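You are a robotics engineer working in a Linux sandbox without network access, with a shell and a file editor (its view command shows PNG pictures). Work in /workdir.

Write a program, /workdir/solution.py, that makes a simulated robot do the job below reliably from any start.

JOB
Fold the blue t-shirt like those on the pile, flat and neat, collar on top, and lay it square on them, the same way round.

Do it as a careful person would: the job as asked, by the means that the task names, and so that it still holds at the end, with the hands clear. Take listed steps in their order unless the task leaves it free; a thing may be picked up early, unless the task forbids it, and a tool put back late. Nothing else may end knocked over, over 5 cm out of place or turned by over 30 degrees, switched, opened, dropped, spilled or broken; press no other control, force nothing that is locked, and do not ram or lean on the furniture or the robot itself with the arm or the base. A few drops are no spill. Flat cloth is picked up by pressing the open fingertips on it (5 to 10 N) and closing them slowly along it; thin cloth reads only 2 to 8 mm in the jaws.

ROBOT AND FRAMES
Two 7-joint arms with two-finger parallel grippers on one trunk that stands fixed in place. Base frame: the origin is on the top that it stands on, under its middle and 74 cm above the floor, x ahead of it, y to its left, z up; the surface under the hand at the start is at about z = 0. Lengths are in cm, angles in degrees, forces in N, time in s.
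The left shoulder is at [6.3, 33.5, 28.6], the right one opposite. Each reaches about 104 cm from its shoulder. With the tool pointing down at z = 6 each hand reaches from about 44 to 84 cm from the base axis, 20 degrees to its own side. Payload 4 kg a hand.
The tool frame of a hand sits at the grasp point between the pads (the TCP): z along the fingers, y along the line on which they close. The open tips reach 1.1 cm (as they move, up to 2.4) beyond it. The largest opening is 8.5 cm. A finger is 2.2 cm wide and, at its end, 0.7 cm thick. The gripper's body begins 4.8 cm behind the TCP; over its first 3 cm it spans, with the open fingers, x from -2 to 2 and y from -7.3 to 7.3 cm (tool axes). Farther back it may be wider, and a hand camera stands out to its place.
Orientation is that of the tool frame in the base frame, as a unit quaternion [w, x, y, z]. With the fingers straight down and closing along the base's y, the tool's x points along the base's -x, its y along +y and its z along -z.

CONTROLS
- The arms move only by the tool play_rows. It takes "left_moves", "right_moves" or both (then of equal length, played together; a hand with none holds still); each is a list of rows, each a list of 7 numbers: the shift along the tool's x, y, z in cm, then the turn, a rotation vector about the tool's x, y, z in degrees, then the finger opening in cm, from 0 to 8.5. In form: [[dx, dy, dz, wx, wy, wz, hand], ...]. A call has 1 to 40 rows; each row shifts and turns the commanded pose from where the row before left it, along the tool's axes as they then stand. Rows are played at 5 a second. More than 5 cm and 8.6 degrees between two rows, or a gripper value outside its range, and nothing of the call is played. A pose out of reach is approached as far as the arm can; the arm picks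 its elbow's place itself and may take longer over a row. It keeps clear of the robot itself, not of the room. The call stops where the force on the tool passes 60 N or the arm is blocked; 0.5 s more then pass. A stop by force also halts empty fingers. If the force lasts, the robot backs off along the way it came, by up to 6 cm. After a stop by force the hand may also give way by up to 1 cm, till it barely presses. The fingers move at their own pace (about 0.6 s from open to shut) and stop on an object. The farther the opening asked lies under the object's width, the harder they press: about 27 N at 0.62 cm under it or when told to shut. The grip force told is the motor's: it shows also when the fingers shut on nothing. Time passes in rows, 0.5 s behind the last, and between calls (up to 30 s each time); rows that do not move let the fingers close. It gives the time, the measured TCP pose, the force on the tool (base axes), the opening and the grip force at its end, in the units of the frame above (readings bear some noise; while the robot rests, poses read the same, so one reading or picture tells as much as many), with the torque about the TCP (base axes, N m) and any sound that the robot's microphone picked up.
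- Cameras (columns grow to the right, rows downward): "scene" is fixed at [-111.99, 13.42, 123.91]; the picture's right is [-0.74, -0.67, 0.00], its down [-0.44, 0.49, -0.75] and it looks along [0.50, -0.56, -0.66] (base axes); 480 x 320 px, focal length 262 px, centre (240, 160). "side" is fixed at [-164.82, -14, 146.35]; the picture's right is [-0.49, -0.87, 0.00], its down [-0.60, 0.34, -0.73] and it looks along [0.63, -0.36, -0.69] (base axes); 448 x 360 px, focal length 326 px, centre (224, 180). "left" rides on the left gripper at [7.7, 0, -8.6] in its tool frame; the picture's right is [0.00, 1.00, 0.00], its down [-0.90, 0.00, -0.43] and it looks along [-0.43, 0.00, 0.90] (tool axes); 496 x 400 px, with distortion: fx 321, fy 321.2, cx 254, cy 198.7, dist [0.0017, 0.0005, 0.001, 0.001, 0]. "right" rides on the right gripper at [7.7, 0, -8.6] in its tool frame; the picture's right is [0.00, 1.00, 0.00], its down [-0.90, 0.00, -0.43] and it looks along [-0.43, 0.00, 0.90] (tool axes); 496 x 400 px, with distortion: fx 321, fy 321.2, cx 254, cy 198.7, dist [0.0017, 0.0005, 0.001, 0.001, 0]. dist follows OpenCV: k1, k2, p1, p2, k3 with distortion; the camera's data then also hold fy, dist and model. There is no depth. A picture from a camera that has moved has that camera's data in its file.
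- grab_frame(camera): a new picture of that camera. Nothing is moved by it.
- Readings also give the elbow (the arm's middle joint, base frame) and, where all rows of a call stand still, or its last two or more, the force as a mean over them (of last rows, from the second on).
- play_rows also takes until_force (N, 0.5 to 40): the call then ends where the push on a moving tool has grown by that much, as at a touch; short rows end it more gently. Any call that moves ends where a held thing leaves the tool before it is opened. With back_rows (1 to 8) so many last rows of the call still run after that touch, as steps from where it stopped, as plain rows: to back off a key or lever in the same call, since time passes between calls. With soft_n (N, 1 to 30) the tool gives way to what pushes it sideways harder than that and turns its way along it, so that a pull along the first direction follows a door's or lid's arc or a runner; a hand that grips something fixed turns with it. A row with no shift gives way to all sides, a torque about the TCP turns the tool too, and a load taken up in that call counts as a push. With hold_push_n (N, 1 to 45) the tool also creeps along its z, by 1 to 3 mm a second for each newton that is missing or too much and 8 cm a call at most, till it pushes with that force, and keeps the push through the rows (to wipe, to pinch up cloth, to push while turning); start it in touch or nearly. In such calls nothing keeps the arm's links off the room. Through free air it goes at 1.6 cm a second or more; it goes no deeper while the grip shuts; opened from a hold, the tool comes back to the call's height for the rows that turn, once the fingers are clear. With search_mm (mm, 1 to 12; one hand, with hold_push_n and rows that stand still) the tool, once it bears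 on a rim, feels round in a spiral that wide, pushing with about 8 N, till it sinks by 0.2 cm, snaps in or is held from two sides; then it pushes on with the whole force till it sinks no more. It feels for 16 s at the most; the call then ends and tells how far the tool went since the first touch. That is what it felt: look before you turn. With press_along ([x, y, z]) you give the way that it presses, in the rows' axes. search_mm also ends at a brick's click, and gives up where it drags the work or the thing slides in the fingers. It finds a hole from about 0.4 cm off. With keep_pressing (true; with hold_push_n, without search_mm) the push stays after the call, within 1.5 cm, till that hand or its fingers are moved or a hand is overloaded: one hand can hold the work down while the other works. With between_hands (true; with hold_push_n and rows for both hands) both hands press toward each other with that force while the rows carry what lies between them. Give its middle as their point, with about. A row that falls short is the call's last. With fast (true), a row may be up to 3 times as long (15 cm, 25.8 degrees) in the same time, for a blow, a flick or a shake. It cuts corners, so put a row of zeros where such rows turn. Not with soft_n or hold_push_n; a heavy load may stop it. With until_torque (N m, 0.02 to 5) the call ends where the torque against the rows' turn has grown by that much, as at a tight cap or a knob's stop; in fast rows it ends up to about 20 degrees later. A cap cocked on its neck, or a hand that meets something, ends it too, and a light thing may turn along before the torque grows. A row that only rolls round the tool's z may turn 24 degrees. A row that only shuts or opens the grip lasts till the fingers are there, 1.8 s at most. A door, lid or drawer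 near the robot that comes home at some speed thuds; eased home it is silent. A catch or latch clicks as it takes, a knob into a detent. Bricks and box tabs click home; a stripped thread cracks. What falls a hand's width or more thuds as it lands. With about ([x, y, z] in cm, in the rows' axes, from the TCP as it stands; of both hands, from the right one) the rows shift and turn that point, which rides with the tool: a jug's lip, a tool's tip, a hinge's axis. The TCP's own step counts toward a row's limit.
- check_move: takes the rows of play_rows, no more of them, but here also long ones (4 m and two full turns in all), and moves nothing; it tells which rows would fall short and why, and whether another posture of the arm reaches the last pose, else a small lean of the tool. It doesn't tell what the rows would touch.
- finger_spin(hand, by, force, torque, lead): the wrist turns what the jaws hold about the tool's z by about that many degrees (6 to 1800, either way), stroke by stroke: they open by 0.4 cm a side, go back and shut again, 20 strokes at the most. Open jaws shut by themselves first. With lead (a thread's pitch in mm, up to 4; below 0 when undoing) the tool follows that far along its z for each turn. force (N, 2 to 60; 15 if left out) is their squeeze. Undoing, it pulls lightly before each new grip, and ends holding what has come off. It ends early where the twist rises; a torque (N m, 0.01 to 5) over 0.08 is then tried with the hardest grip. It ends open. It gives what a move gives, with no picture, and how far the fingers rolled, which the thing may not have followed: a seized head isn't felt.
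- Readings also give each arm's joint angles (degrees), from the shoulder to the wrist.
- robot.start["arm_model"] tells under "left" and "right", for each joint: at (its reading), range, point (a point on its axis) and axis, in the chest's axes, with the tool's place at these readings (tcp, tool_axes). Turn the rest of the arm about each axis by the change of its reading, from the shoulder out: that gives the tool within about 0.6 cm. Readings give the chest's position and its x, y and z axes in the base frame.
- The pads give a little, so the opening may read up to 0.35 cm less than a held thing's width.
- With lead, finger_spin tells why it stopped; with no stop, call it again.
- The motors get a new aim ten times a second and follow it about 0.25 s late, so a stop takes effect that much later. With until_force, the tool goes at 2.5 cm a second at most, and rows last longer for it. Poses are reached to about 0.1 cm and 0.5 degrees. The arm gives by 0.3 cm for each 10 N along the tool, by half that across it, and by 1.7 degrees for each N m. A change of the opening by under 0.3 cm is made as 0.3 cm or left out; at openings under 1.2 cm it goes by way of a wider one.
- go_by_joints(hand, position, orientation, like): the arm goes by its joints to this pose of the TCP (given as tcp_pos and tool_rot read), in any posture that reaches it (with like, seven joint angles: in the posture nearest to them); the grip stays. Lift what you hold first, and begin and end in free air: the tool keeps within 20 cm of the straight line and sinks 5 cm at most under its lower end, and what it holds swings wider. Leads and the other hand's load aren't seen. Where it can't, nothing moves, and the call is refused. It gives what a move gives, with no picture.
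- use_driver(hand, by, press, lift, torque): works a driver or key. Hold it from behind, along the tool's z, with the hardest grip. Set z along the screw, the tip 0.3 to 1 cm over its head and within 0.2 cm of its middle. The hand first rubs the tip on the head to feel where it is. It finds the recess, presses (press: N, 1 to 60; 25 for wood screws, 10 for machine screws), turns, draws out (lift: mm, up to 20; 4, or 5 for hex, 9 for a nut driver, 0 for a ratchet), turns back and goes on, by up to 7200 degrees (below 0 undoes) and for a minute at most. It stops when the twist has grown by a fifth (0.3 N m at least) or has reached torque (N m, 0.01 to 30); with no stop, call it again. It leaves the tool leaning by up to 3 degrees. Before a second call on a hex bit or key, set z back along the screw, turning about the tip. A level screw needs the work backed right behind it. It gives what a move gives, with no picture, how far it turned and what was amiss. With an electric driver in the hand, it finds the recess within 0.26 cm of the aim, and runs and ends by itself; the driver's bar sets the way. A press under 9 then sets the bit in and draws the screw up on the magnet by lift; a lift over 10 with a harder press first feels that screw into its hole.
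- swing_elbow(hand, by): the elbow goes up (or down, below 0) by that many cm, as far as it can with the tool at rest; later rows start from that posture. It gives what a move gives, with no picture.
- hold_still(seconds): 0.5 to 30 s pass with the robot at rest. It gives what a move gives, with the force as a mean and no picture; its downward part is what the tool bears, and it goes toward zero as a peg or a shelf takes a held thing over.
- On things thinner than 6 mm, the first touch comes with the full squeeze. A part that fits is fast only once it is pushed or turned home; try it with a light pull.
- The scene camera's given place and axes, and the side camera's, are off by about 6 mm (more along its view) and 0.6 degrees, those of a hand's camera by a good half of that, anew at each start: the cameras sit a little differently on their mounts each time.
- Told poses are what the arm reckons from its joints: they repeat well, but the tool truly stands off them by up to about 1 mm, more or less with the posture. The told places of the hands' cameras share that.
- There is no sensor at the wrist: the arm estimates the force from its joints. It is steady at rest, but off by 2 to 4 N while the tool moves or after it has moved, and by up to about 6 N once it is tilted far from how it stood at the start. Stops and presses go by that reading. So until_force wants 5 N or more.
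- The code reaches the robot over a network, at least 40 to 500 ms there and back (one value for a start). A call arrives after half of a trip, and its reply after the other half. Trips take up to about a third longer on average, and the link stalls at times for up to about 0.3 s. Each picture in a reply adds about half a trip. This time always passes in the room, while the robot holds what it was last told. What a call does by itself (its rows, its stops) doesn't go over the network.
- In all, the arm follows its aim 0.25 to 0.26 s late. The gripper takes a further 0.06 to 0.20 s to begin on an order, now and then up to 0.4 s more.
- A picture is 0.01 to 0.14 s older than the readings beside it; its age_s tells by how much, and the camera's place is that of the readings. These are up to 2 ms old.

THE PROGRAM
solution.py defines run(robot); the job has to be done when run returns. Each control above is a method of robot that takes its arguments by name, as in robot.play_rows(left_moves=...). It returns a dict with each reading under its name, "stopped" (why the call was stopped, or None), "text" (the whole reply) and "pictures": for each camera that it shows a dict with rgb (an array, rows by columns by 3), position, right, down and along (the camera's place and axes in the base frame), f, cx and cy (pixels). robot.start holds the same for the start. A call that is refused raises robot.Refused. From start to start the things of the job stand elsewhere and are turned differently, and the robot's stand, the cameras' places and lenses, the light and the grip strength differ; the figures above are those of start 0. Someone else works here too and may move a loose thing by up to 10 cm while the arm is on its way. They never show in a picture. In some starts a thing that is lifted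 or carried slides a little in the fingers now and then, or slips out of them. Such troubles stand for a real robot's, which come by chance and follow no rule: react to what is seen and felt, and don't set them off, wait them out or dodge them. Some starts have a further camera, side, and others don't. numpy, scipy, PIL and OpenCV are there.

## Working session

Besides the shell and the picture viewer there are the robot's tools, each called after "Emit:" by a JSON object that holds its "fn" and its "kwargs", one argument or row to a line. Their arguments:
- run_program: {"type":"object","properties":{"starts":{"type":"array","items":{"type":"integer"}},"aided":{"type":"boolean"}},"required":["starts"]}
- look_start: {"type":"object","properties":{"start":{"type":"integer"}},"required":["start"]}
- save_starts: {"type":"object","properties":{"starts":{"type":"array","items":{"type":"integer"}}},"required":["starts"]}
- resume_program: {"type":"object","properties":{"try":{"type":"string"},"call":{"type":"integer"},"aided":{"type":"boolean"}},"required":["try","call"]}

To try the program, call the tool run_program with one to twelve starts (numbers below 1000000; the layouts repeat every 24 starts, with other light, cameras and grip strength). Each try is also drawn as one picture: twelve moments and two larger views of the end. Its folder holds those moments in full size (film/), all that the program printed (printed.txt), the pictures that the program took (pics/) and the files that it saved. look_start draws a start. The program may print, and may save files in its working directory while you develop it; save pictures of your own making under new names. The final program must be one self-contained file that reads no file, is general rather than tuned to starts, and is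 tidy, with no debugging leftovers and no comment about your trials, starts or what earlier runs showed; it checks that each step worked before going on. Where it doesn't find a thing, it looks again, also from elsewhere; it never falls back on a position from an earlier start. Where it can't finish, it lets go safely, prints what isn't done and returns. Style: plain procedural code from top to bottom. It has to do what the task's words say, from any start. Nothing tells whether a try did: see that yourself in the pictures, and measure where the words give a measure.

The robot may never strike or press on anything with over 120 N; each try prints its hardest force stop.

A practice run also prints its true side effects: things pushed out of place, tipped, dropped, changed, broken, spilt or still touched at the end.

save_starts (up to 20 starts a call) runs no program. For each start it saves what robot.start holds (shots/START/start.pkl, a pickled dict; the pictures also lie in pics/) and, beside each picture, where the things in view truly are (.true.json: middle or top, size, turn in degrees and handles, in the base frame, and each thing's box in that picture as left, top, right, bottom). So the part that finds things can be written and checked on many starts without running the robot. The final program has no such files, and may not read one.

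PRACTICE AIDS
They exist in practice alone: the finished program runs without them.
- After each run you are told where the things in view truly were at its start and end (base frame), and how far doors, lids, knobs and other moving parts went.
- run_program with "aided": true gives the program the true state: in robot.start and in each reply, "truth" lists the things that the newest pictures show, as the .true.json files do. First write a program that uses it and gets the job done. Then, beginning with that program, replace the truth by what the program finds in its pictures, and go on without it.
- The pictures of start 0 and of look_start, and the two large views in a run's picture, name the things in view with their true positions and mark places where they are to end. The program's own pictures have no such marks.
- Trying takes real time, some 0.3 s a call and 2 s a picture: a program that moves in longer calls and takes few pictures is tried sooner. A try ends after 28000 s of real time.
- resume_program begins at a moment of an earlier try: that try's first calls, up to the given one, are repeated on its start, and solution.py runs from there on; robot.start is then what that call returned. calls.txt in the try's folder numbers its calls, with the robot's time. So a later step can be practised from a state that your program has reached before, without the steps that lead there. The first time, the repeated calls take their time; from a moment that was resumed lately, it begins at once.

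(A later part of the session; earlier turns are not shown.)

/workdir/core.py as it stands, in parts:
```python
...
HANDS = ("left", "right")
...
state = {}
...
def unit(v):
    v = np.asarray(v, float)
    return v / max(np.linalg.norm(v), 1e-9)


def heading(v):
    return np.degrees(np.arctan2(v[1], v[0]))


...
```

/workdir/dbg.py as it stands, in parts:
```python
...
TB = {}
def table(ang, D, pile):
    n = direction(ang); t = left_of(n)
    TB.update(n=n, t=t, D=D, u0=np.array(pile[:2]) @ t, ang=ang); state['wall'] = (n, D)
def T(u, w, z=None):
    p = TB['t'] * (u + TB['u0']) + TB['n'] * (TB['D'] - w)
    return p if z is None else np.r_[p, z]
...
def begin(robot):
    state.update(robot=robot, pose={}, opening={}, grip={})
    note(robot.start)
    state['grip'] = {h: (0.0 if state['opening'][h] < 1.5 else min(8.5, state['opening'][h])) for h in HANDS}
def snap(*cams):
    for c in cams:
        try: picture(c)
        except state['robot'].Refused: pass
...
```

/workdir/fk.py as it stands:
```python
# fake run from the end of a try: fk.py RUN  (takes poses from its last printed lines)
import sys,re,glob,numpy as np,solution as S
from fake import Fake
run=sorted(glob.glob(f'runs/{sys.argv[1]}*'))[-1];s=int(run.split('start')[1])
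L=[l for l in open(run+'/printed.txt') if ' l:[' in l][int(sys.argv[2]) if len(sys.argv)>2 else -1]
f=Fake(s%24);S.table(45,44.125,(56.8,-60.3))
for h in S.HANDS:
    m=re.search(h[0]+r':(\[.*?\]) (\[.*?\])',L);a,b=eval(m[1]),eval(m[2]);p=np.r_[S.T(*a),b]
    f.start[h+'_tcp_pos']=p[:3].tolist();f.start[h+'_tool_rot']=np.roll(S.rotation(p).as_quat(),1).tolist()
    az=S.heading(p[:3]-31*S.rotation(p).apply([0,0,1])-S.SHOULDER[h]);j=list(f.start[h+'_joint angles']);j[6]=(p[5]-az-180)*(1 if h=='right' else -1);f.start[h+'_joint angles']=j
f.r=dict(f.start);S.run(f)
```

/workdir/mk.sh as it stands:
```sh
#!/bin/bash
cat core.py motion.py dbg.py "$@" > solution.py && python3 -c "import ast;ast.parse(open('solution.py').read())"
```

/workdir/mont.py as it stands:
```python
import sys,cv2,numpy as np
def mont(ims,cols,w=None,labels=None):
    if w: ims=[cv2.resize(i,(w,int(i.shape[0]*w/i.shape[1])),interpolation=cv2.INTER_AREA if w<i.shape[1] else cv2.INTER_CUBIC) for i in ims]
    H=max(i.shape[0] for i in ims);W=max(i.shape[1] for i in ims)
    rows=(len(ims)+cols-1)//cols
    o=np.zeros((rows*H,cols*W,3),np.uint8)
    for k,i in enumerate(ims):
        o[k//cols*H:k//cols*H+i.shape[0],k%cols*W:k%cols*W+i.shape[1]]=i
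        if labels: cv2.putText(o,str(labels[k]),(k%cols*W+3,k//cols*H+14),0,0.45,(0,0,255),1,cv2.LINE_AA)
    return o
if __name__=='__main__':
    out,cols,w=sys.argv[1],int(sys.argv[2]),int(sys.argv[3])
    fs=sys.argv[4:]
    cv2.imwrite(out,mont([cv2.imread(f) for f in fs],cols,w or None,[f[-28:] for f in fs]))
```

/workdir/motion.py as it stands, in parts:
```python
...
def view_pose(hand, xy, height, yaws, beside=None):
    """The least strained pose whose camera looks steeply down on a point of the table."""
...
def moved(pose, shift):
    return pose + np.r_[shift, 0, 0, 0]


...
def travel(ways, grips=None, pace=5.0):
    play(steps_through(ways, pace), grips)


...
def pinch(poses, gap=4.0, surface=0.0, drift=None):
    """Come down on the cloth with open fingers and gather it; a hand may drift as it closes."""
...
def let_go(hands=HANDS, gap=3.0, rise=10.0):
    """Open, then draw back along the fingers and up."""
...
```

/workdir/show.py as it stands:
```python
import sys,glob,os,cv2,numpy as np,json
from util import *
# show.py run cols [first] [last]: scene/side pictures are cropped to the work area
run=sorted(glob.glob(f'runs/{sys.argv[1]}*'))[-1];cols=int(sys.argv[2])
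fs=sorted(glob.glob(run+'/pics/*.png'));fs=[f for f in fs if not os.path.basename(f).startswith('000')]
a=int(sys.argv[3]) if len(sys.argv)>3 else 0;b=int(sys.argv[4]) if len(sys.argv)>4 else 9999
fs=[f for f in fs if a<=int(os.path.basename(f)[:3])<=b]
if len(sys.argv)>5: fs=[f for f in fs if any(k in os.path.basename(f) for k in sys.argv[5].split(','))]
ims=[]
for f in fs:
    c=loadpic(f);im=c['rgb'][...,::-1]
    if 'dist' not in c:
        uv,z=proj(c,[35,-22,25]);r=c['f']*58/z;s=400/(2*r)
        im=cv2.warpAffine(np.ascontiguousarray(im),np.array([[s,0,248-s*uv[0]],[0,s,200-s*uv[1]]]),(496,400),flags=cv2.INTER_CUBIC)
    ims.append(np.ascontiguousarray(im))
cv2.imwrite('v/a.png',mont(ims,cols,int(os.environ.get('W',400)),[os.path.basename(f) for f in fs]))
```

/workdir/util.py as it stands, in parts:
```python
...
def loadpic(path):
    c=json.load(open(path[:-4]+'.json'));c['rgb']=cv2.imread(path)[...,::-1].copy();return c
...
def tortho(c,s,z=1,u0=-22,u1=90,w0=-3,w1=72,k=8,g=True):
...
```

Emit:
{"fn": "resume_program", "kwargs": {
  "try": "013_start5",
  "call": 40,
  "aided": true
}}

```text
start 5: the program ran to its end; ended at 130 s after 14 calls; force stops 0; side effects: none; picture: runs/014_start5/film.png
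truly, at the start (base frame, cm): blue t-shirt middle [36.2, -25.6, 3.3], its own corners (two of the hem, then the upper outer ends) [[36.2, -47.4, 0.2], [17.9, -15.3, 0.2], [42.3, -14.1, 0.1], [46.3, -25.8, 0.1]], the middle of its top edge [39.7, -24.4, 7.3], 25% lying open; folded blue t-shirt middle [56.8, -60.3, 2.9], turned -48.0 degrees; folded blue t-shirt middle [58.0, -59.1, 0.9], turned -50.0 degrees
truly, at the end (base frame, cm): blue t-shirt middle [66.7, -53.0, 4.1], its own corners (two of the hem, then the upper outer ends) [[70.7, -38.9, 0.5], [75.8, -47.2, 0.8], [80.8, -61.5, 0.1], [65.5, -43.2, 3.8]], the middle of its top edge [75.5, -39.3, 0.9], 32% lying open; folded blue t-shirt middle [56.8, -60.3, 2.9], turned -48.0 degrees; folded blue t-shirt middle [58.0, -59.1, 0.9], turned -50.0 degrees
peek -10 [12.5, 33.8, 15.8] [ -6.  24. 105.]
[208s t=96.3] play  l:[72.0, 17.9, 38.0] [0, 0, 45] Fz0.6 o8.53 r:[12.5, 33.9, 15.9] [-6, 24, 105] Fz0.5 o8.53
      J [18, -2, -28, 95, -1, 87, 89] dE0 c0 [-10, 47, 25, 71, -36, 86, -36] dE6 c0
   own [[38.8, 6.9, 0.5], [30.8, 7.1, 0.4], [39.5, 16.5, 0.1], [33.0, 18.1, 0.9]] neck [35.7, 4.8, 0.4] open 0.27 top 6.3
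[212s t=103.1] play  l:[47.1, 36.0, 14.3] [39, -39, 135] Fz0.9 o5.05 r:[26.1, 36.1, 14.3] [0, 0, 135] Fz0.5 o5.0
      J [58, 42, -28, 124, 129, 54, -148] dE10 c0 [17, 25, 27, 110, -15, 48, -27] dE5 c0
[246s t=108.1] play  l:[46.8, 36.1, 2.8] [39, -40, 135] Fz10.5 o0.43 r:[25.7, 35.7, 3.1] [1, 0, 135] Fz14.6 o0.32
      J [60, 61, -25, 122, 143, 69, -160] dE13 c0 [11, 38, 19, 116, -24, 29, -20] dE5 c0
[282s t=113.9] play  l:[39.2, 17.9, 42.6] [38, -38, 135] Fz-0.8 o0.43 r:[18.3, 18.6, 43.5] [11, 11, 135] Fz-0.5 o0.32
      J [13, 15, -43, 96, 38, 23, -34] dE6 c0 [10, 32, 25, 43, -26, 98, -40] dE3 c0
   own [[34.7, 17.3, 10.0], [25.0, 19.7, 11.0], [14.2, 23.3, 12.6], [34.4, 21.1, 15.3]] neck [30.8, 15.0, 8.9] open 0.1 top 43.7
   own [[34.6, 16.8, 10.1], [25.0, 19.1, 11.0], [14.3, 22.8, 12.6], [34.4, 20.9, 15.3]] neck [30.7, 14.4, 8.9] open 0.1 top 43.7
[330s t=120.8] play  l:[11.0, 47.9, 6.7] [33, -51, 141] Fz7.5 o0.41 r:[-10.3, 49.5, 7.4] [3, 3, 132] Fz2.4 o0.27
      J [68, 80, 3, 37, 65, 8, -90] dE0 c0 [-24, 63, 31, 50, -33, 73, 2] dE7 c0
   own [[5.3, 21.6, 0.5], [-4.2, 23.9, 0.8], [-17.8, 30.5, 0.1], [5.9, 28.4, 3.8]] neck [1.6, 18.5, 1.0] open 0.31 top 8.2
[368s t=125.0] play  l:[16.8, 46.7, 14.1] [33, -51, 141] Fz0.6 o3.0 r:[-10.3, 50.0, 17.2] [3, 3, 132] Fz0.4 o3.0
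      J [80, 66, 29, 61, 57, -6, -103] dE8 c0 [-26, 58, 31, 42, -30, 85, -2] dE5 c0
[372s t=128.9] play  l:[45.0, 24.9, 30.2] [0, 0, 141] Fz0.1 o8.48 r:[4.0, 40.1, 44.8] [15, 0, 180] Fz-1.0 o8.53
      J [46, 40, -18, 52, 12, 90, -21] dE4 c0 [-12, 27, 26, 49, -20, 94, 31] dE4 c0
   own [[5.3, 21.6, 0.5], [-4.2, 23.9, 0.8], [-17.8, 30.5, 0.1], [5.9, 28.4, 3.8]] neck [1.6, 18.5, 0.9] open 0.32 top 7.9
```

```bash
cd /workdir && W=496 python3 show.py 014 3
```

```text
(no output)
```

View /workdir/v/a.png

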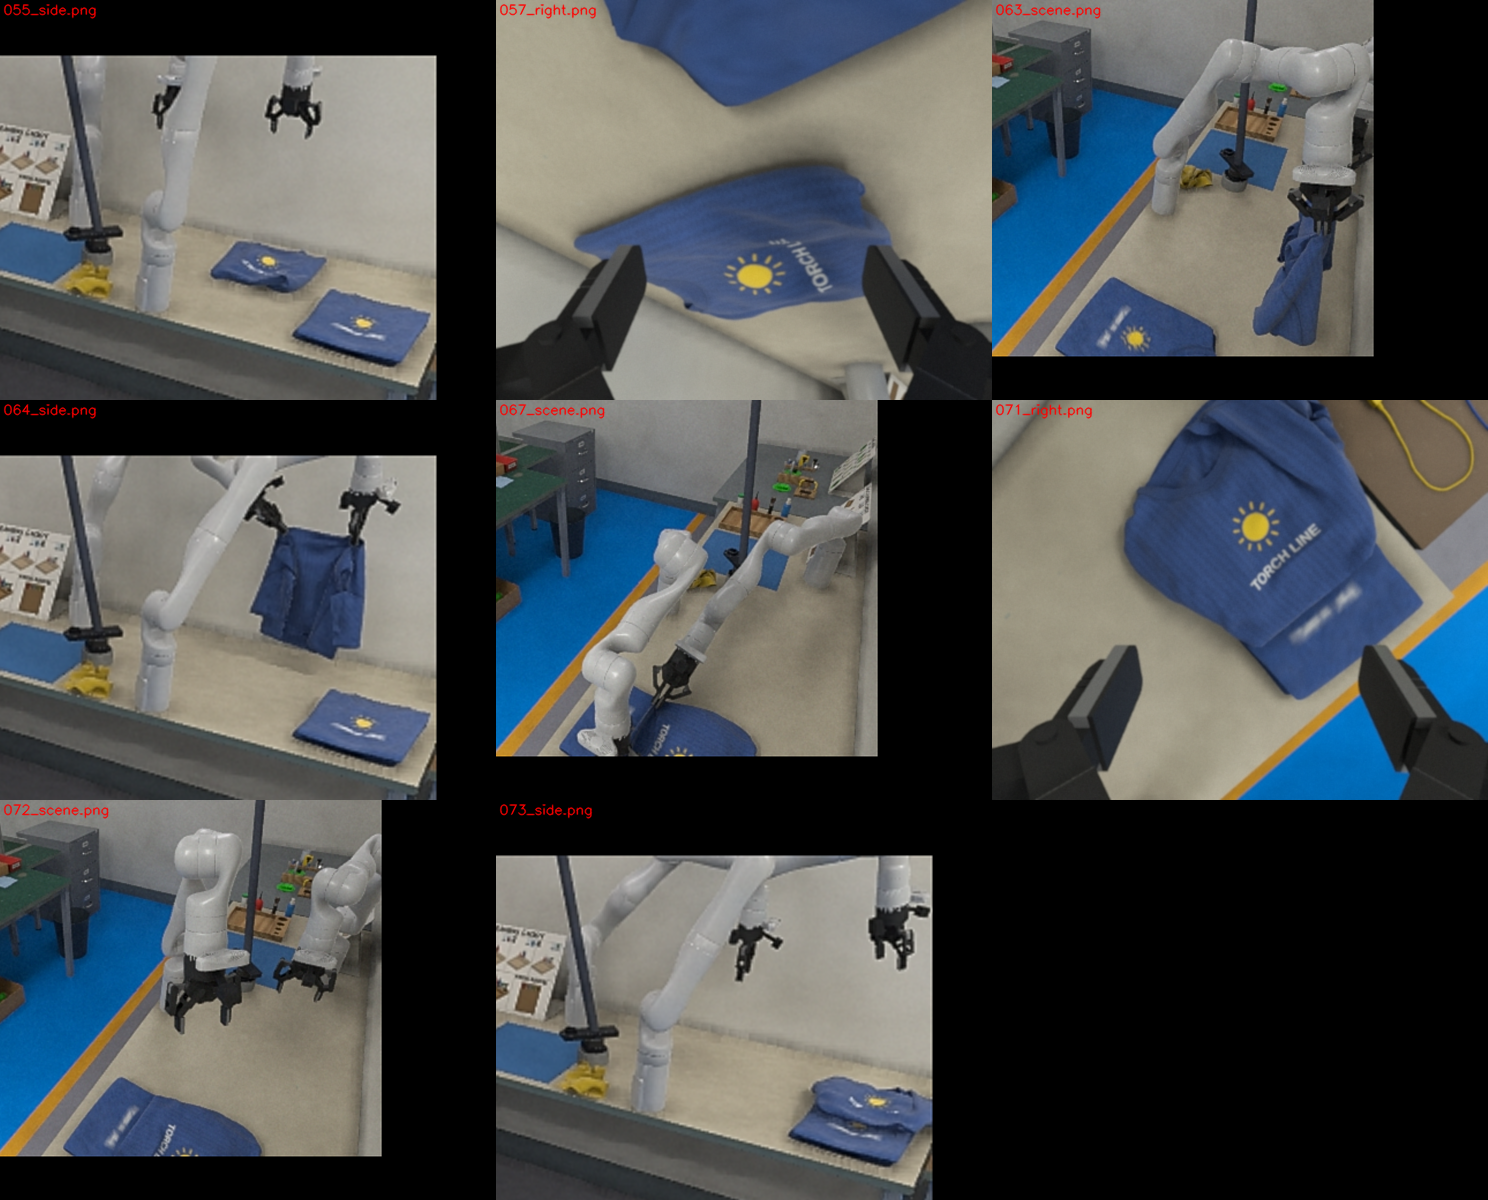

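```bash
cd /workdir
cat > e6.py <<'E'

def run(robot):
    table(45, 44.125, (56.8, -60.3)); begin(robot)
    d = unit(T(-36, 29) - T(0, 0))
    yaw = heading(d) + 90
    yaw += 360 * round((180 - yaw) / 360)
    print(yaw)
    g = {'right': np.r_[T(24.5, 33.5, 2.4), 0, 0, yaw]}
    travel({'right': [moved(g['right'], [0, 0, 12])]}, {'right': 5.0}, 8)
    pinch(g, 5.0)
    P = lambda u, w, z: np.r_[T(u, w, z), 0, 0, yaw]
    travel({'right': [P(23, 34.7, 6), P(17, 39.5, 10), P(6, 48.5, 10)]}, None, 3)
    snap('scene', 'side')
    travel({'right': [P(-8, 60, 10), P(-11, 62.3, 7.5)]}, None, 3)
    let_go(['right'])
    pr = view_pose('right', T(0, 44), 55, [TB['ang'] + 180, TB['ang'] + 135, TB['ang'] + 90])
    travel({'right': [moved(state['pose']['right'], [0, 0, 10]), pr]}, {h: 8.5 for h in HANDS}, 9)
    snap('right', 'scene', 'side')
E
./mk.sh xl.py e6.py && python3 fk.py 013 | grep -v own | cut -c1-200
```

```text
6.146625659646659
[0s t=3.7] play  l:[72.0, 17.9, 38.0] [0, 0, 45] Fz0.0 o8.53 r:[24.5, 33.5, 14.4] [0, 0, 6] Fz0.0 o5.0
      J [53, 27, 1, 62, 0, 90, 87] dE21 c0 [6, 23, 50, 80, -18, 85, 38] dE3 c64
[0s t=7.0] play  l:[72.0, 17.9, 38.0] [0, 0, 45] Fz0.0 o8.53 r:[24.5, 33.5, 2.4] [0, 0, 6] Fz0.0 o0.36
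      J [53, 27, 1, 62, 0, 90, 87] dE21 c0 [6, 23, 50, 80, -18, 85, 38] dE12 c64
[0s t=9.7] play  l:[72.0, 17.9, 38.0] [0, 0, 45] Fz0.0 o8.53 r:[6.0, 48.5, 10.0] [0, 0, 6] Fz0.0 o0.36
      J [53, 27, 1, 62, 0, 90, 87] dE21 c0 [6, 23, 50, 80, -18, 85, 38] dE17 c0
[0s t=12.2] play  l:[72.0, 17.9, 38.0] [0, 0, 45] Fz0.0 o8.53 r:[-11.0, 62.3, 7.5] [0, 0, 6] Fz0.0 o0.36
      J [53, 27, 1, 62, 0, 90, 87] dE21 c0 [6, 23, 50, 80, -18, 85, 38] dE33 c0
[0s t=14.1] play  l:[72.0, 17.9, 38.0] [0, 0, 45] Fz0.0 o8.53 r:[-11.0, 62.3, 17.5] [0, 0, 6] Fz0.0 o3.0
      J [53, 27, 1, 62, 0, 90, 87] dE21 c0 [6, 23, 50, 80, -18, 85, 38] dE31 c0
[0s t=17.6] play  l:[72.0, 17.9, 38.0] [0, 0, 45] Fz0.0 o8.53 r:[4.1, 48.1, 44.8] [15, 0, 180] Fz0.0 o8.5
      J [53, 27, 1, 62, 0, 90, 87] dE21 c0 [6, 23, 50, 80, -18, 85, 38] dE10 c0
```

Emit:
{"fn": "resume_program", "kwargs": {
  "try": "013_start5",
  "call": 40,
  "aided": true
}}

```text
start 5: the program ran to its end; ended at 115 s after 11 calls; force stops 0; side effects: none; picture: runs/015_start5/film.png
truly, at the start (base frame, cm): blue t-shirt middle [36.2, -25.6, 3.3], its own corners (two of the hem, then the upper outer ends) [[36.2, -47.4, 0.2], [17.9, -15.3, 0.2], [42.3, -14.1, 0.1], [46.3, -25.8, 0.1]], the middle of its top edge [39.7, -24.4, 7.3], 25% lying open; folded blue t-shirt middle [56.8, -60.3, 2.9], turned -48.0 degrees; folded blue t-shirt middle [58.0, -59.1, 0.9], turned -50.0 degrees
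truly, at the end (base frame, cm): blue t-shirt middle [52.5, -61.0, 5.1], its own corners (two of the hem, then the upper outer ends) [[55.4, -41.3, 3.3], [63.2, -53.6, 4.9], [51.4, -53.4, 4.0], [53.1, -56.1, 4.5]], the middle of its top edge [63.2, -51.2, 4.5], 28% lying open; folded blue t-shirt middle [56.8, -60.3, 2.9], turned -48.0 degrees; folded blue t-shirt middle [58.0, -59.1, 0.9], turned -50.0 degrees
6.146625659646659
[3s t=96.6] play  l:[72.0, 17.9, 38.0] [0, 0, 45] Fz0.8 o8.53 r:[24.5, 33.5, 14.3] [0, 0, 6] Fz1.8 o5.0
      J [18, -2, -28, 95, -1, 87, 89] dE0 c0 [40, 40, 66, 106, -42, 62, -132] dE19 c67
[33s t=101.0] play  l:[72.0, 17.9, 38.0] [0, 0, 45] Fz0.9 o8.53 r:[24.6, 33.1, 3.2] [0, 1, 7] Fz15.7 o0.76
      J [18, -2, -28, 95, -1, 87, 89] dE0 c0 [33, 50, 54, 111, -56, 50, -122] dE19 c60
[58s t=104.4] play  l:[72.0, 17.9, 38.0] [0, 0, 45] Fz0.8 o8.53 r:[6.1, 48.8, 9.8] [0, -1, 6] Fz1.0 o0.73
      J [18, -2, -28, 95, -1, 87, 89] dE0 c0 [4, 51, 58, 91, -47, 64, -108] dE18 c0
   own [[21.4, 23.3, 1.1], [14.4, 24.2, 0.5], [22.9, 32.2, 0.1], [15.6, 34.6, 1.6]] neck [17.3, 21.6, 0.2] open 0.25 top 11.8
[80s t=107.1] play  l:[72.0, 17.9, 38.0] [0, 0, 45] Fz0.6 o8.53 r:[-11.0, 62.3, 7.6] [0, 0, 6] Fz1.8 o0.73
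      J [18, -2, -28, 95, -1, 87, 89] dE0 c0 [-27, 67, 52, 51, -47, 79, -108] dE12 c0
[94s t=109.3] play  l:[72.0, 17.9, 38.0] [0, 0, 45] Fz0.9 o8.53 r:[-10.9, 62.4, 17.5] [0, 0, 6] Fz-1.1 o3.0
      J [18, -2, -28, 95, -1, 87, 89] dE0 c0 [-29, 61, 55, 42, -46, 91, -112] dE10 c0
[98s t=113.9] play  l:[72.0, 17.9, 38.0] [0, 0, 45] Fz0.7 o8.53 r:[3.9, 48.2, 44.8] [15, 0, 180] Fz-0.2 o8.53
      J [18, -2, -28, 95, -1, 87, 89] dE0 c0 [-50, 25, -32, 54, 7, 90, 23] dE6 c0
   own [[14.4, 34.2, 3.3], [0.2, 37.3, 4.9], [8.7, 45.5, 4.0], [5.6, 46.2, 4.5]] neck [1.9, 35.6, 4.5] open 0.28 top 8.8
```

```bash
cd /workdir && W=496 python3 show.py 015 3
```

```text
(no output)
```

View /workdir/v/a.png

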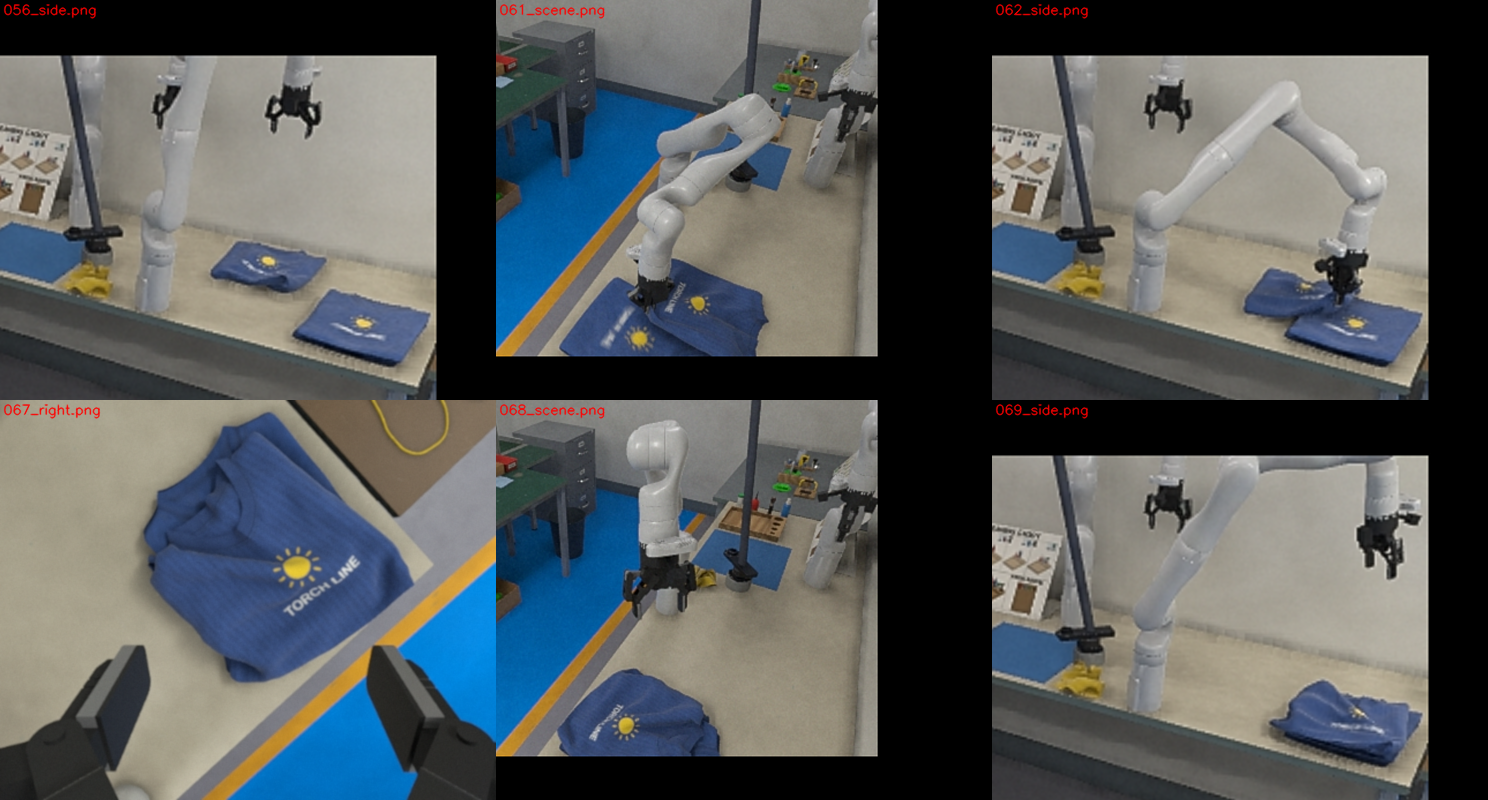

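```bash
cd /workdir
grep -h own runs/00[6-9]*/printed.txt runs/01[012]_start5/printed.txt | cut -c1-170; KW="dict(k=12,u0=-24,u1=28,w0=10,w1=72)" python3 - <<'E'
import glob,os
from util import *
fs=[sorted(glob.glob(f'runs/{r}_start5/pics/*right.png'))[-1] for r in ('012','014','015')]
cv2.imwrite('v/a.png',mont([tortho(loadpic(f),5,6,k=10,u0=-24,u1=28,w0=10,w1=72) for f in fs],3,None,fs))
E
```

```text
   own [[19.8, 33.0, 1.3], [64.5, 32.7, 2.2], [64.7, 16.1, 1.6], [15.8, 19.3, 0.7]] neck [41.6, 11.4, 0.2] open 0.5 top 4.8
   own [[19.8, 33.0, 1.3], [64.5, 32.7, 2.2], [64.7, 16.1, 1.6], [15.8, 19.3, 0.7]] neck [41.6, 11.4, 0.2] open 0.5 top 4.8
   own [[19.8, 33.0, 1.3], [64.5, 32.7, 2.2], [64.7, 16.1, 1.6], [15.8, 19.3, 0.7]] neck [41.6, 11.4, 0.2] open 0.5 top 4.8
   own [[19.8, 33.0, 1.3], [64.5, 32.7, 2.2], [64.7, 16.1, 1.6], [15.8, 19.3, 0.7]] neck [41.6, 11.4, 0.2] open 0.5 top 4.8
   own [[19.8, 33.0, 1.3], [64.5, 32.7, 2.2], [64.7, 16.1, 1.6], [15.8, 19.3, 0.7]] neck [41.6, 11.4, 0.2] open 0.5 top 4.8
   own [[19.8, 33.0, 1.3], [64.5, 32.7, 2.2], [64.7, 16.1, 1.6], [15.8, 19.3, 0.7]] neck [41.6, 11.4, 0.2] open 0.5 top 4.8
   own [[19.8, 33.0, 1.3], [64.5, 32.7, 2.2], [64.7, 16.1, 1.6], [15.8, 19.3, 0.7]] neck [41.6, 11.4, 0.2] open 0.5 top 4.8
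   own [[19.8, 33.0, 1.3], [64.5, 32.7, 2.2], [64.7, 16.1, 1.6], [15.8, 19.3, 0.7]] neck [41.6, 11.4, 0.2] open 0.5 top 4.8
   own [[19.8, 33.0, 1.3], [64.5, 32.7, 2.2], [64.7, 16.1, 1.6], [15.8, 19.3, 0.7]] neck [41.6, 11.4, 0.2] open 0.5 top 4.8
   own [[19.8, 33.0, 1.3], [64.5, 32.7, 2.2], [64.7, 16.1, 1.6], [15.8, 19.3, 0.7]] neck [41.6, 11.4, 0.2] open 0.5 top 4.8
   own [[19.8, 33.0, 1.3], [64.5, 32.7, 2.2], [64.7, 16.1, 1.6], [15.8, 19.3, 0.7]] neck [41.6, 11.4, 0.2] open 0.5 top 4.8
   own [[19.8, 33.0, 1.3], [64.5, 32.7, 2.2], [64.7, 16.1, 1.6], [15.8, 19.3, 0.7]] neck [41.6, 11.4, 0.2] open 0.5 top 4.8
   own [[19.8, 33.0, 1.3], [64.5, 32.7, 2.2], [64.7, 16.1, 1.6], [15.8, 19.3, 0.7]] neck [41.6, 11.4, 0.2] open 0.5 top 4.8
   own [[19.8, 32.8, 1.4], [64.5, 32.7, 2.3], [64.7, 16.1, 1.6], [16.3, 19.3, 0.1]] neck [41.6, 11.4, 0.2] open 0.5 top 4.8
   own [[19.0, 32.4, 1.8], [64.1, 33.0, 2.6], [64.7, 16.1, 1.7], [14.6, 19.1, 0.1]] neck [41.6, 11.4, 0.2] open 0.5 top 5.0
   own [[32.1, 28.7, 0.6], [64.1, 33.0, 2.6], [64.7, 16.1, 1.7], [20.6, 28.0, 0.1]] neck [41.6, 11.4, 0.2] open 0.43 top 5.9
   own [[32.2, 28.5, 0.6], [64.1, 33.0, 2.6], [64.7, 16.1, 1.3], [20.6, 28.0, 0.1]] neck [41.6, 11.4, 0.2] open 0.43 top 6.3
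   own [[32.2, 28.6, 0.6], [46.6, 30.2, 1.8], [44.3, 16.8, 2.8], [20.6, 28.0, 0.1]] neck [41.6, 11.3, 0.2] open 0.34 top 6.5
   own [[32.2, 28.5, 0.5], [46.6, 30.2, 1.8], [44.3, 16.8, 2.8], [33.0, 25.5, 1.7]] neck [41.6, 11.3, 0.2] open 0.31 top 7.9
   own [[32.2, 28.5, 0.5], [46.5, 30.3, 1.8], [44.3, 16.8, 2.8], [33.0, 25.5, 1.7]] neck [41.6, 11.3, 0.2] open 0.31 top 7.8
   own [[33.7, 27.3, 13.9], [44.5, 26.9, 10.5], [46.0, 21.0, 0.1], [44.1, 33.3, 0.1]] neck [39.2, 18.8, 0.2] open 0.11 top 43.5
   own [[33.6, 27.5, 13.9], [44.3, 27.2, 10.5], [46.0, 21.0, 0.1], [44.1, 33.3, 0.1]] neck [39.2, 18.8, 0.2] open 0.11 top 43.5
   own [[4.5, 32.3, 15.8], [-2.8, 25.8, 12.8], [-7.4, 21.7, 0.1], [7.5, 18.1, 3.9]] neck [4.9, 27.0, 0.4] open 0.11 top 46.8
   own [[4.4, 32.3, 15.8], [-2.8, 25.8, 12.8], [-7.4, 21.7, 0.1], [7.7, 18.8, 3.8]] neck [4.9, 27.0, 0.4] open 0.11 top 46.8
   own [[4.9, 42.3, 5.6], [-4.2, 33.4, 8.4], [-6.9, 24.8, 1.0], [15.9, 26.0, 1.9]] neck [4.3, 26.7, 0.5] open 0.27 top 11.0
   own [[4.9, 42.2, 5.6], [-4.5, 33.0, 8.2], [-6.8, 24.8, 0.4], [16.1, 25.8, 1.8]] neck [4.2, 26.8, 0.4] open 0.27 top 11.0
   own [[23.7, 52.0, 0.2], [59.3, 42.3, 0.2], [42.9, 24.2, 0.1], [31.8, 29.6, 0.1]] neck [37.5, 33.3, 7.3] open 0.25 top 13.2
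   own [[30.5, 44.3, 9.7], [59.3, 42.3, 0.2], [42.9, 24.2, 0.1], [31.8, 29.6, 0.1]] neck [37.5, 33.3, 7.3] open 0.2 top 13.1
   own [[30.5, 44.3, 9.8], [59.3, 42.3, 0.2], [42.9, 24.2, 0.1], [31.8, 29.6, 0.1]] neck [37.5, 33.3, 7.3] open 0.2 top 13.1
   own [[62.0, 9.9, 80.7], [17.1, 10.5, 82.2], [14.1, 16.0, 28.4], [62.9, 19.9, 27.1]] neck [38.3, 15.6, 18.1] open 0.1 top 82.7
   own [[62.0, 9.9, 80.7], [17.2, 10.6, 82.2], [13.8, 16.7, 28.6], [63.9, 17.5, 27.0]] neck [38.3, 14.6, 18.1] open 0.1 top 82.7
   own [[64.7, 47.7, 14.2], [18.0, 47.0, 13.9], [18.4, 21.3, 0.1], [61.9, 22.1, 0.1]] neck [40.2, 3.6, 0.4] open 0.64 top 17.2
   own [[64.8, 47.7, 1.0], [18.2, 47.2, 0.8], [18.4, 21.3, 0.1], [61.9, 22.1, 0.1]] neck [40.2, 3.6, 0.4] open 0.69 top 4.3
   own [[64.6, 47.8, 1.3], [35.7, 34.5, 2.7], [40.4, 16.3, 3.3], [61.9, 22.1, 0.1]] neck [45.6, 4.7, 8.4] open 0.37 top 22.1
   own [[64.6, 47.8, 1.3], [35.4, 35.1, 2.1], [38.8, 16.4, 3.5], [61.9, 22.1, 0.1]] neck [46.8, 4.3, 8.5] open 0.37 top 22.1
   own [[64.3, 47.8, 0.7], [35.6, 33.9, 1.7], [39.3, 16.3, 0.5], [61.9, 22.1, 0.1]] neck [39.2, 4.8, 0.2] open 0.54 top 5.2
   own [[42.9, 36.9, 13.0], [35.6, 33.9, 1.6], [39.4, 16.4, 0.5], [41.4, 17.0, 4.8]] neck [34.7, 7.5, 4.5] open 0.22 top 22.6
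   own [[42.7, 37.1, 12.8], [35.6, 33.9, 1.6], [39.4, 16.4, 0.5], [40.5, 17.0, 4.6]] neck [35.2, 7.1, 4.6] open 0.22 top 22.6
   own [[51.4, 31.5, 0.2], [35.8, 33.9, 1.7], [39.4, 16.4, 0.3], [46.2, 16.7, 0.8]] neck [40.2, 6.2, 0.2] open 0.37 top 6.3
   own [[46.2, 22.1, 34.6], [26.5, 22.9, 28.3], [33.0, 22.1, 22.1], [52.8, 25.6, 16.9]] neck [38.7, 19.0, 13.3] open 0.11 top 47.5
   own [[46.3, 22.2, 34.6], [26.5, 23.1, 28.3], [33.0, 22.3, 22.1], [53.2, 25.3, 16.8]] neck [38.8, 19.2, 13.3] open 0.11 top 47.5
   own [[3.3, 26.8, 38.7], [-15.7, 28.9, 28.0], [-12.3, 24.1, 23.0], [8.8, 24.9, 19.1]] neck [-1.7, 25.5, 16.8] open 0.11 top 50.8
   own [[3.3, 26.9, 38.7], [-16.1, 28.9, 28.1], [-12.4, 24.1, 22.9], [7.9, 25.1, 19.0]] neck [-1.8, 25.8, 16.9] open 0.11 top 50.8
   own [[3.2, 54.3, 6.5], [-12.0, 48.1, 4.1], [-8.9, 41.5, 4.2], [11.0, 37.7, 4.0]] neck [-1.2, 33.9, 4.1] open 0.29 top 11.1
   own [[3.0, 54.1, 6.4], [-11.9, 48.0, 4.1], [-8.9, 41.5, 4.0], [11.0, 37.7, 4.0]] neck [-1.2, 33.9, 4.1] open 0.3 top 10.5
```

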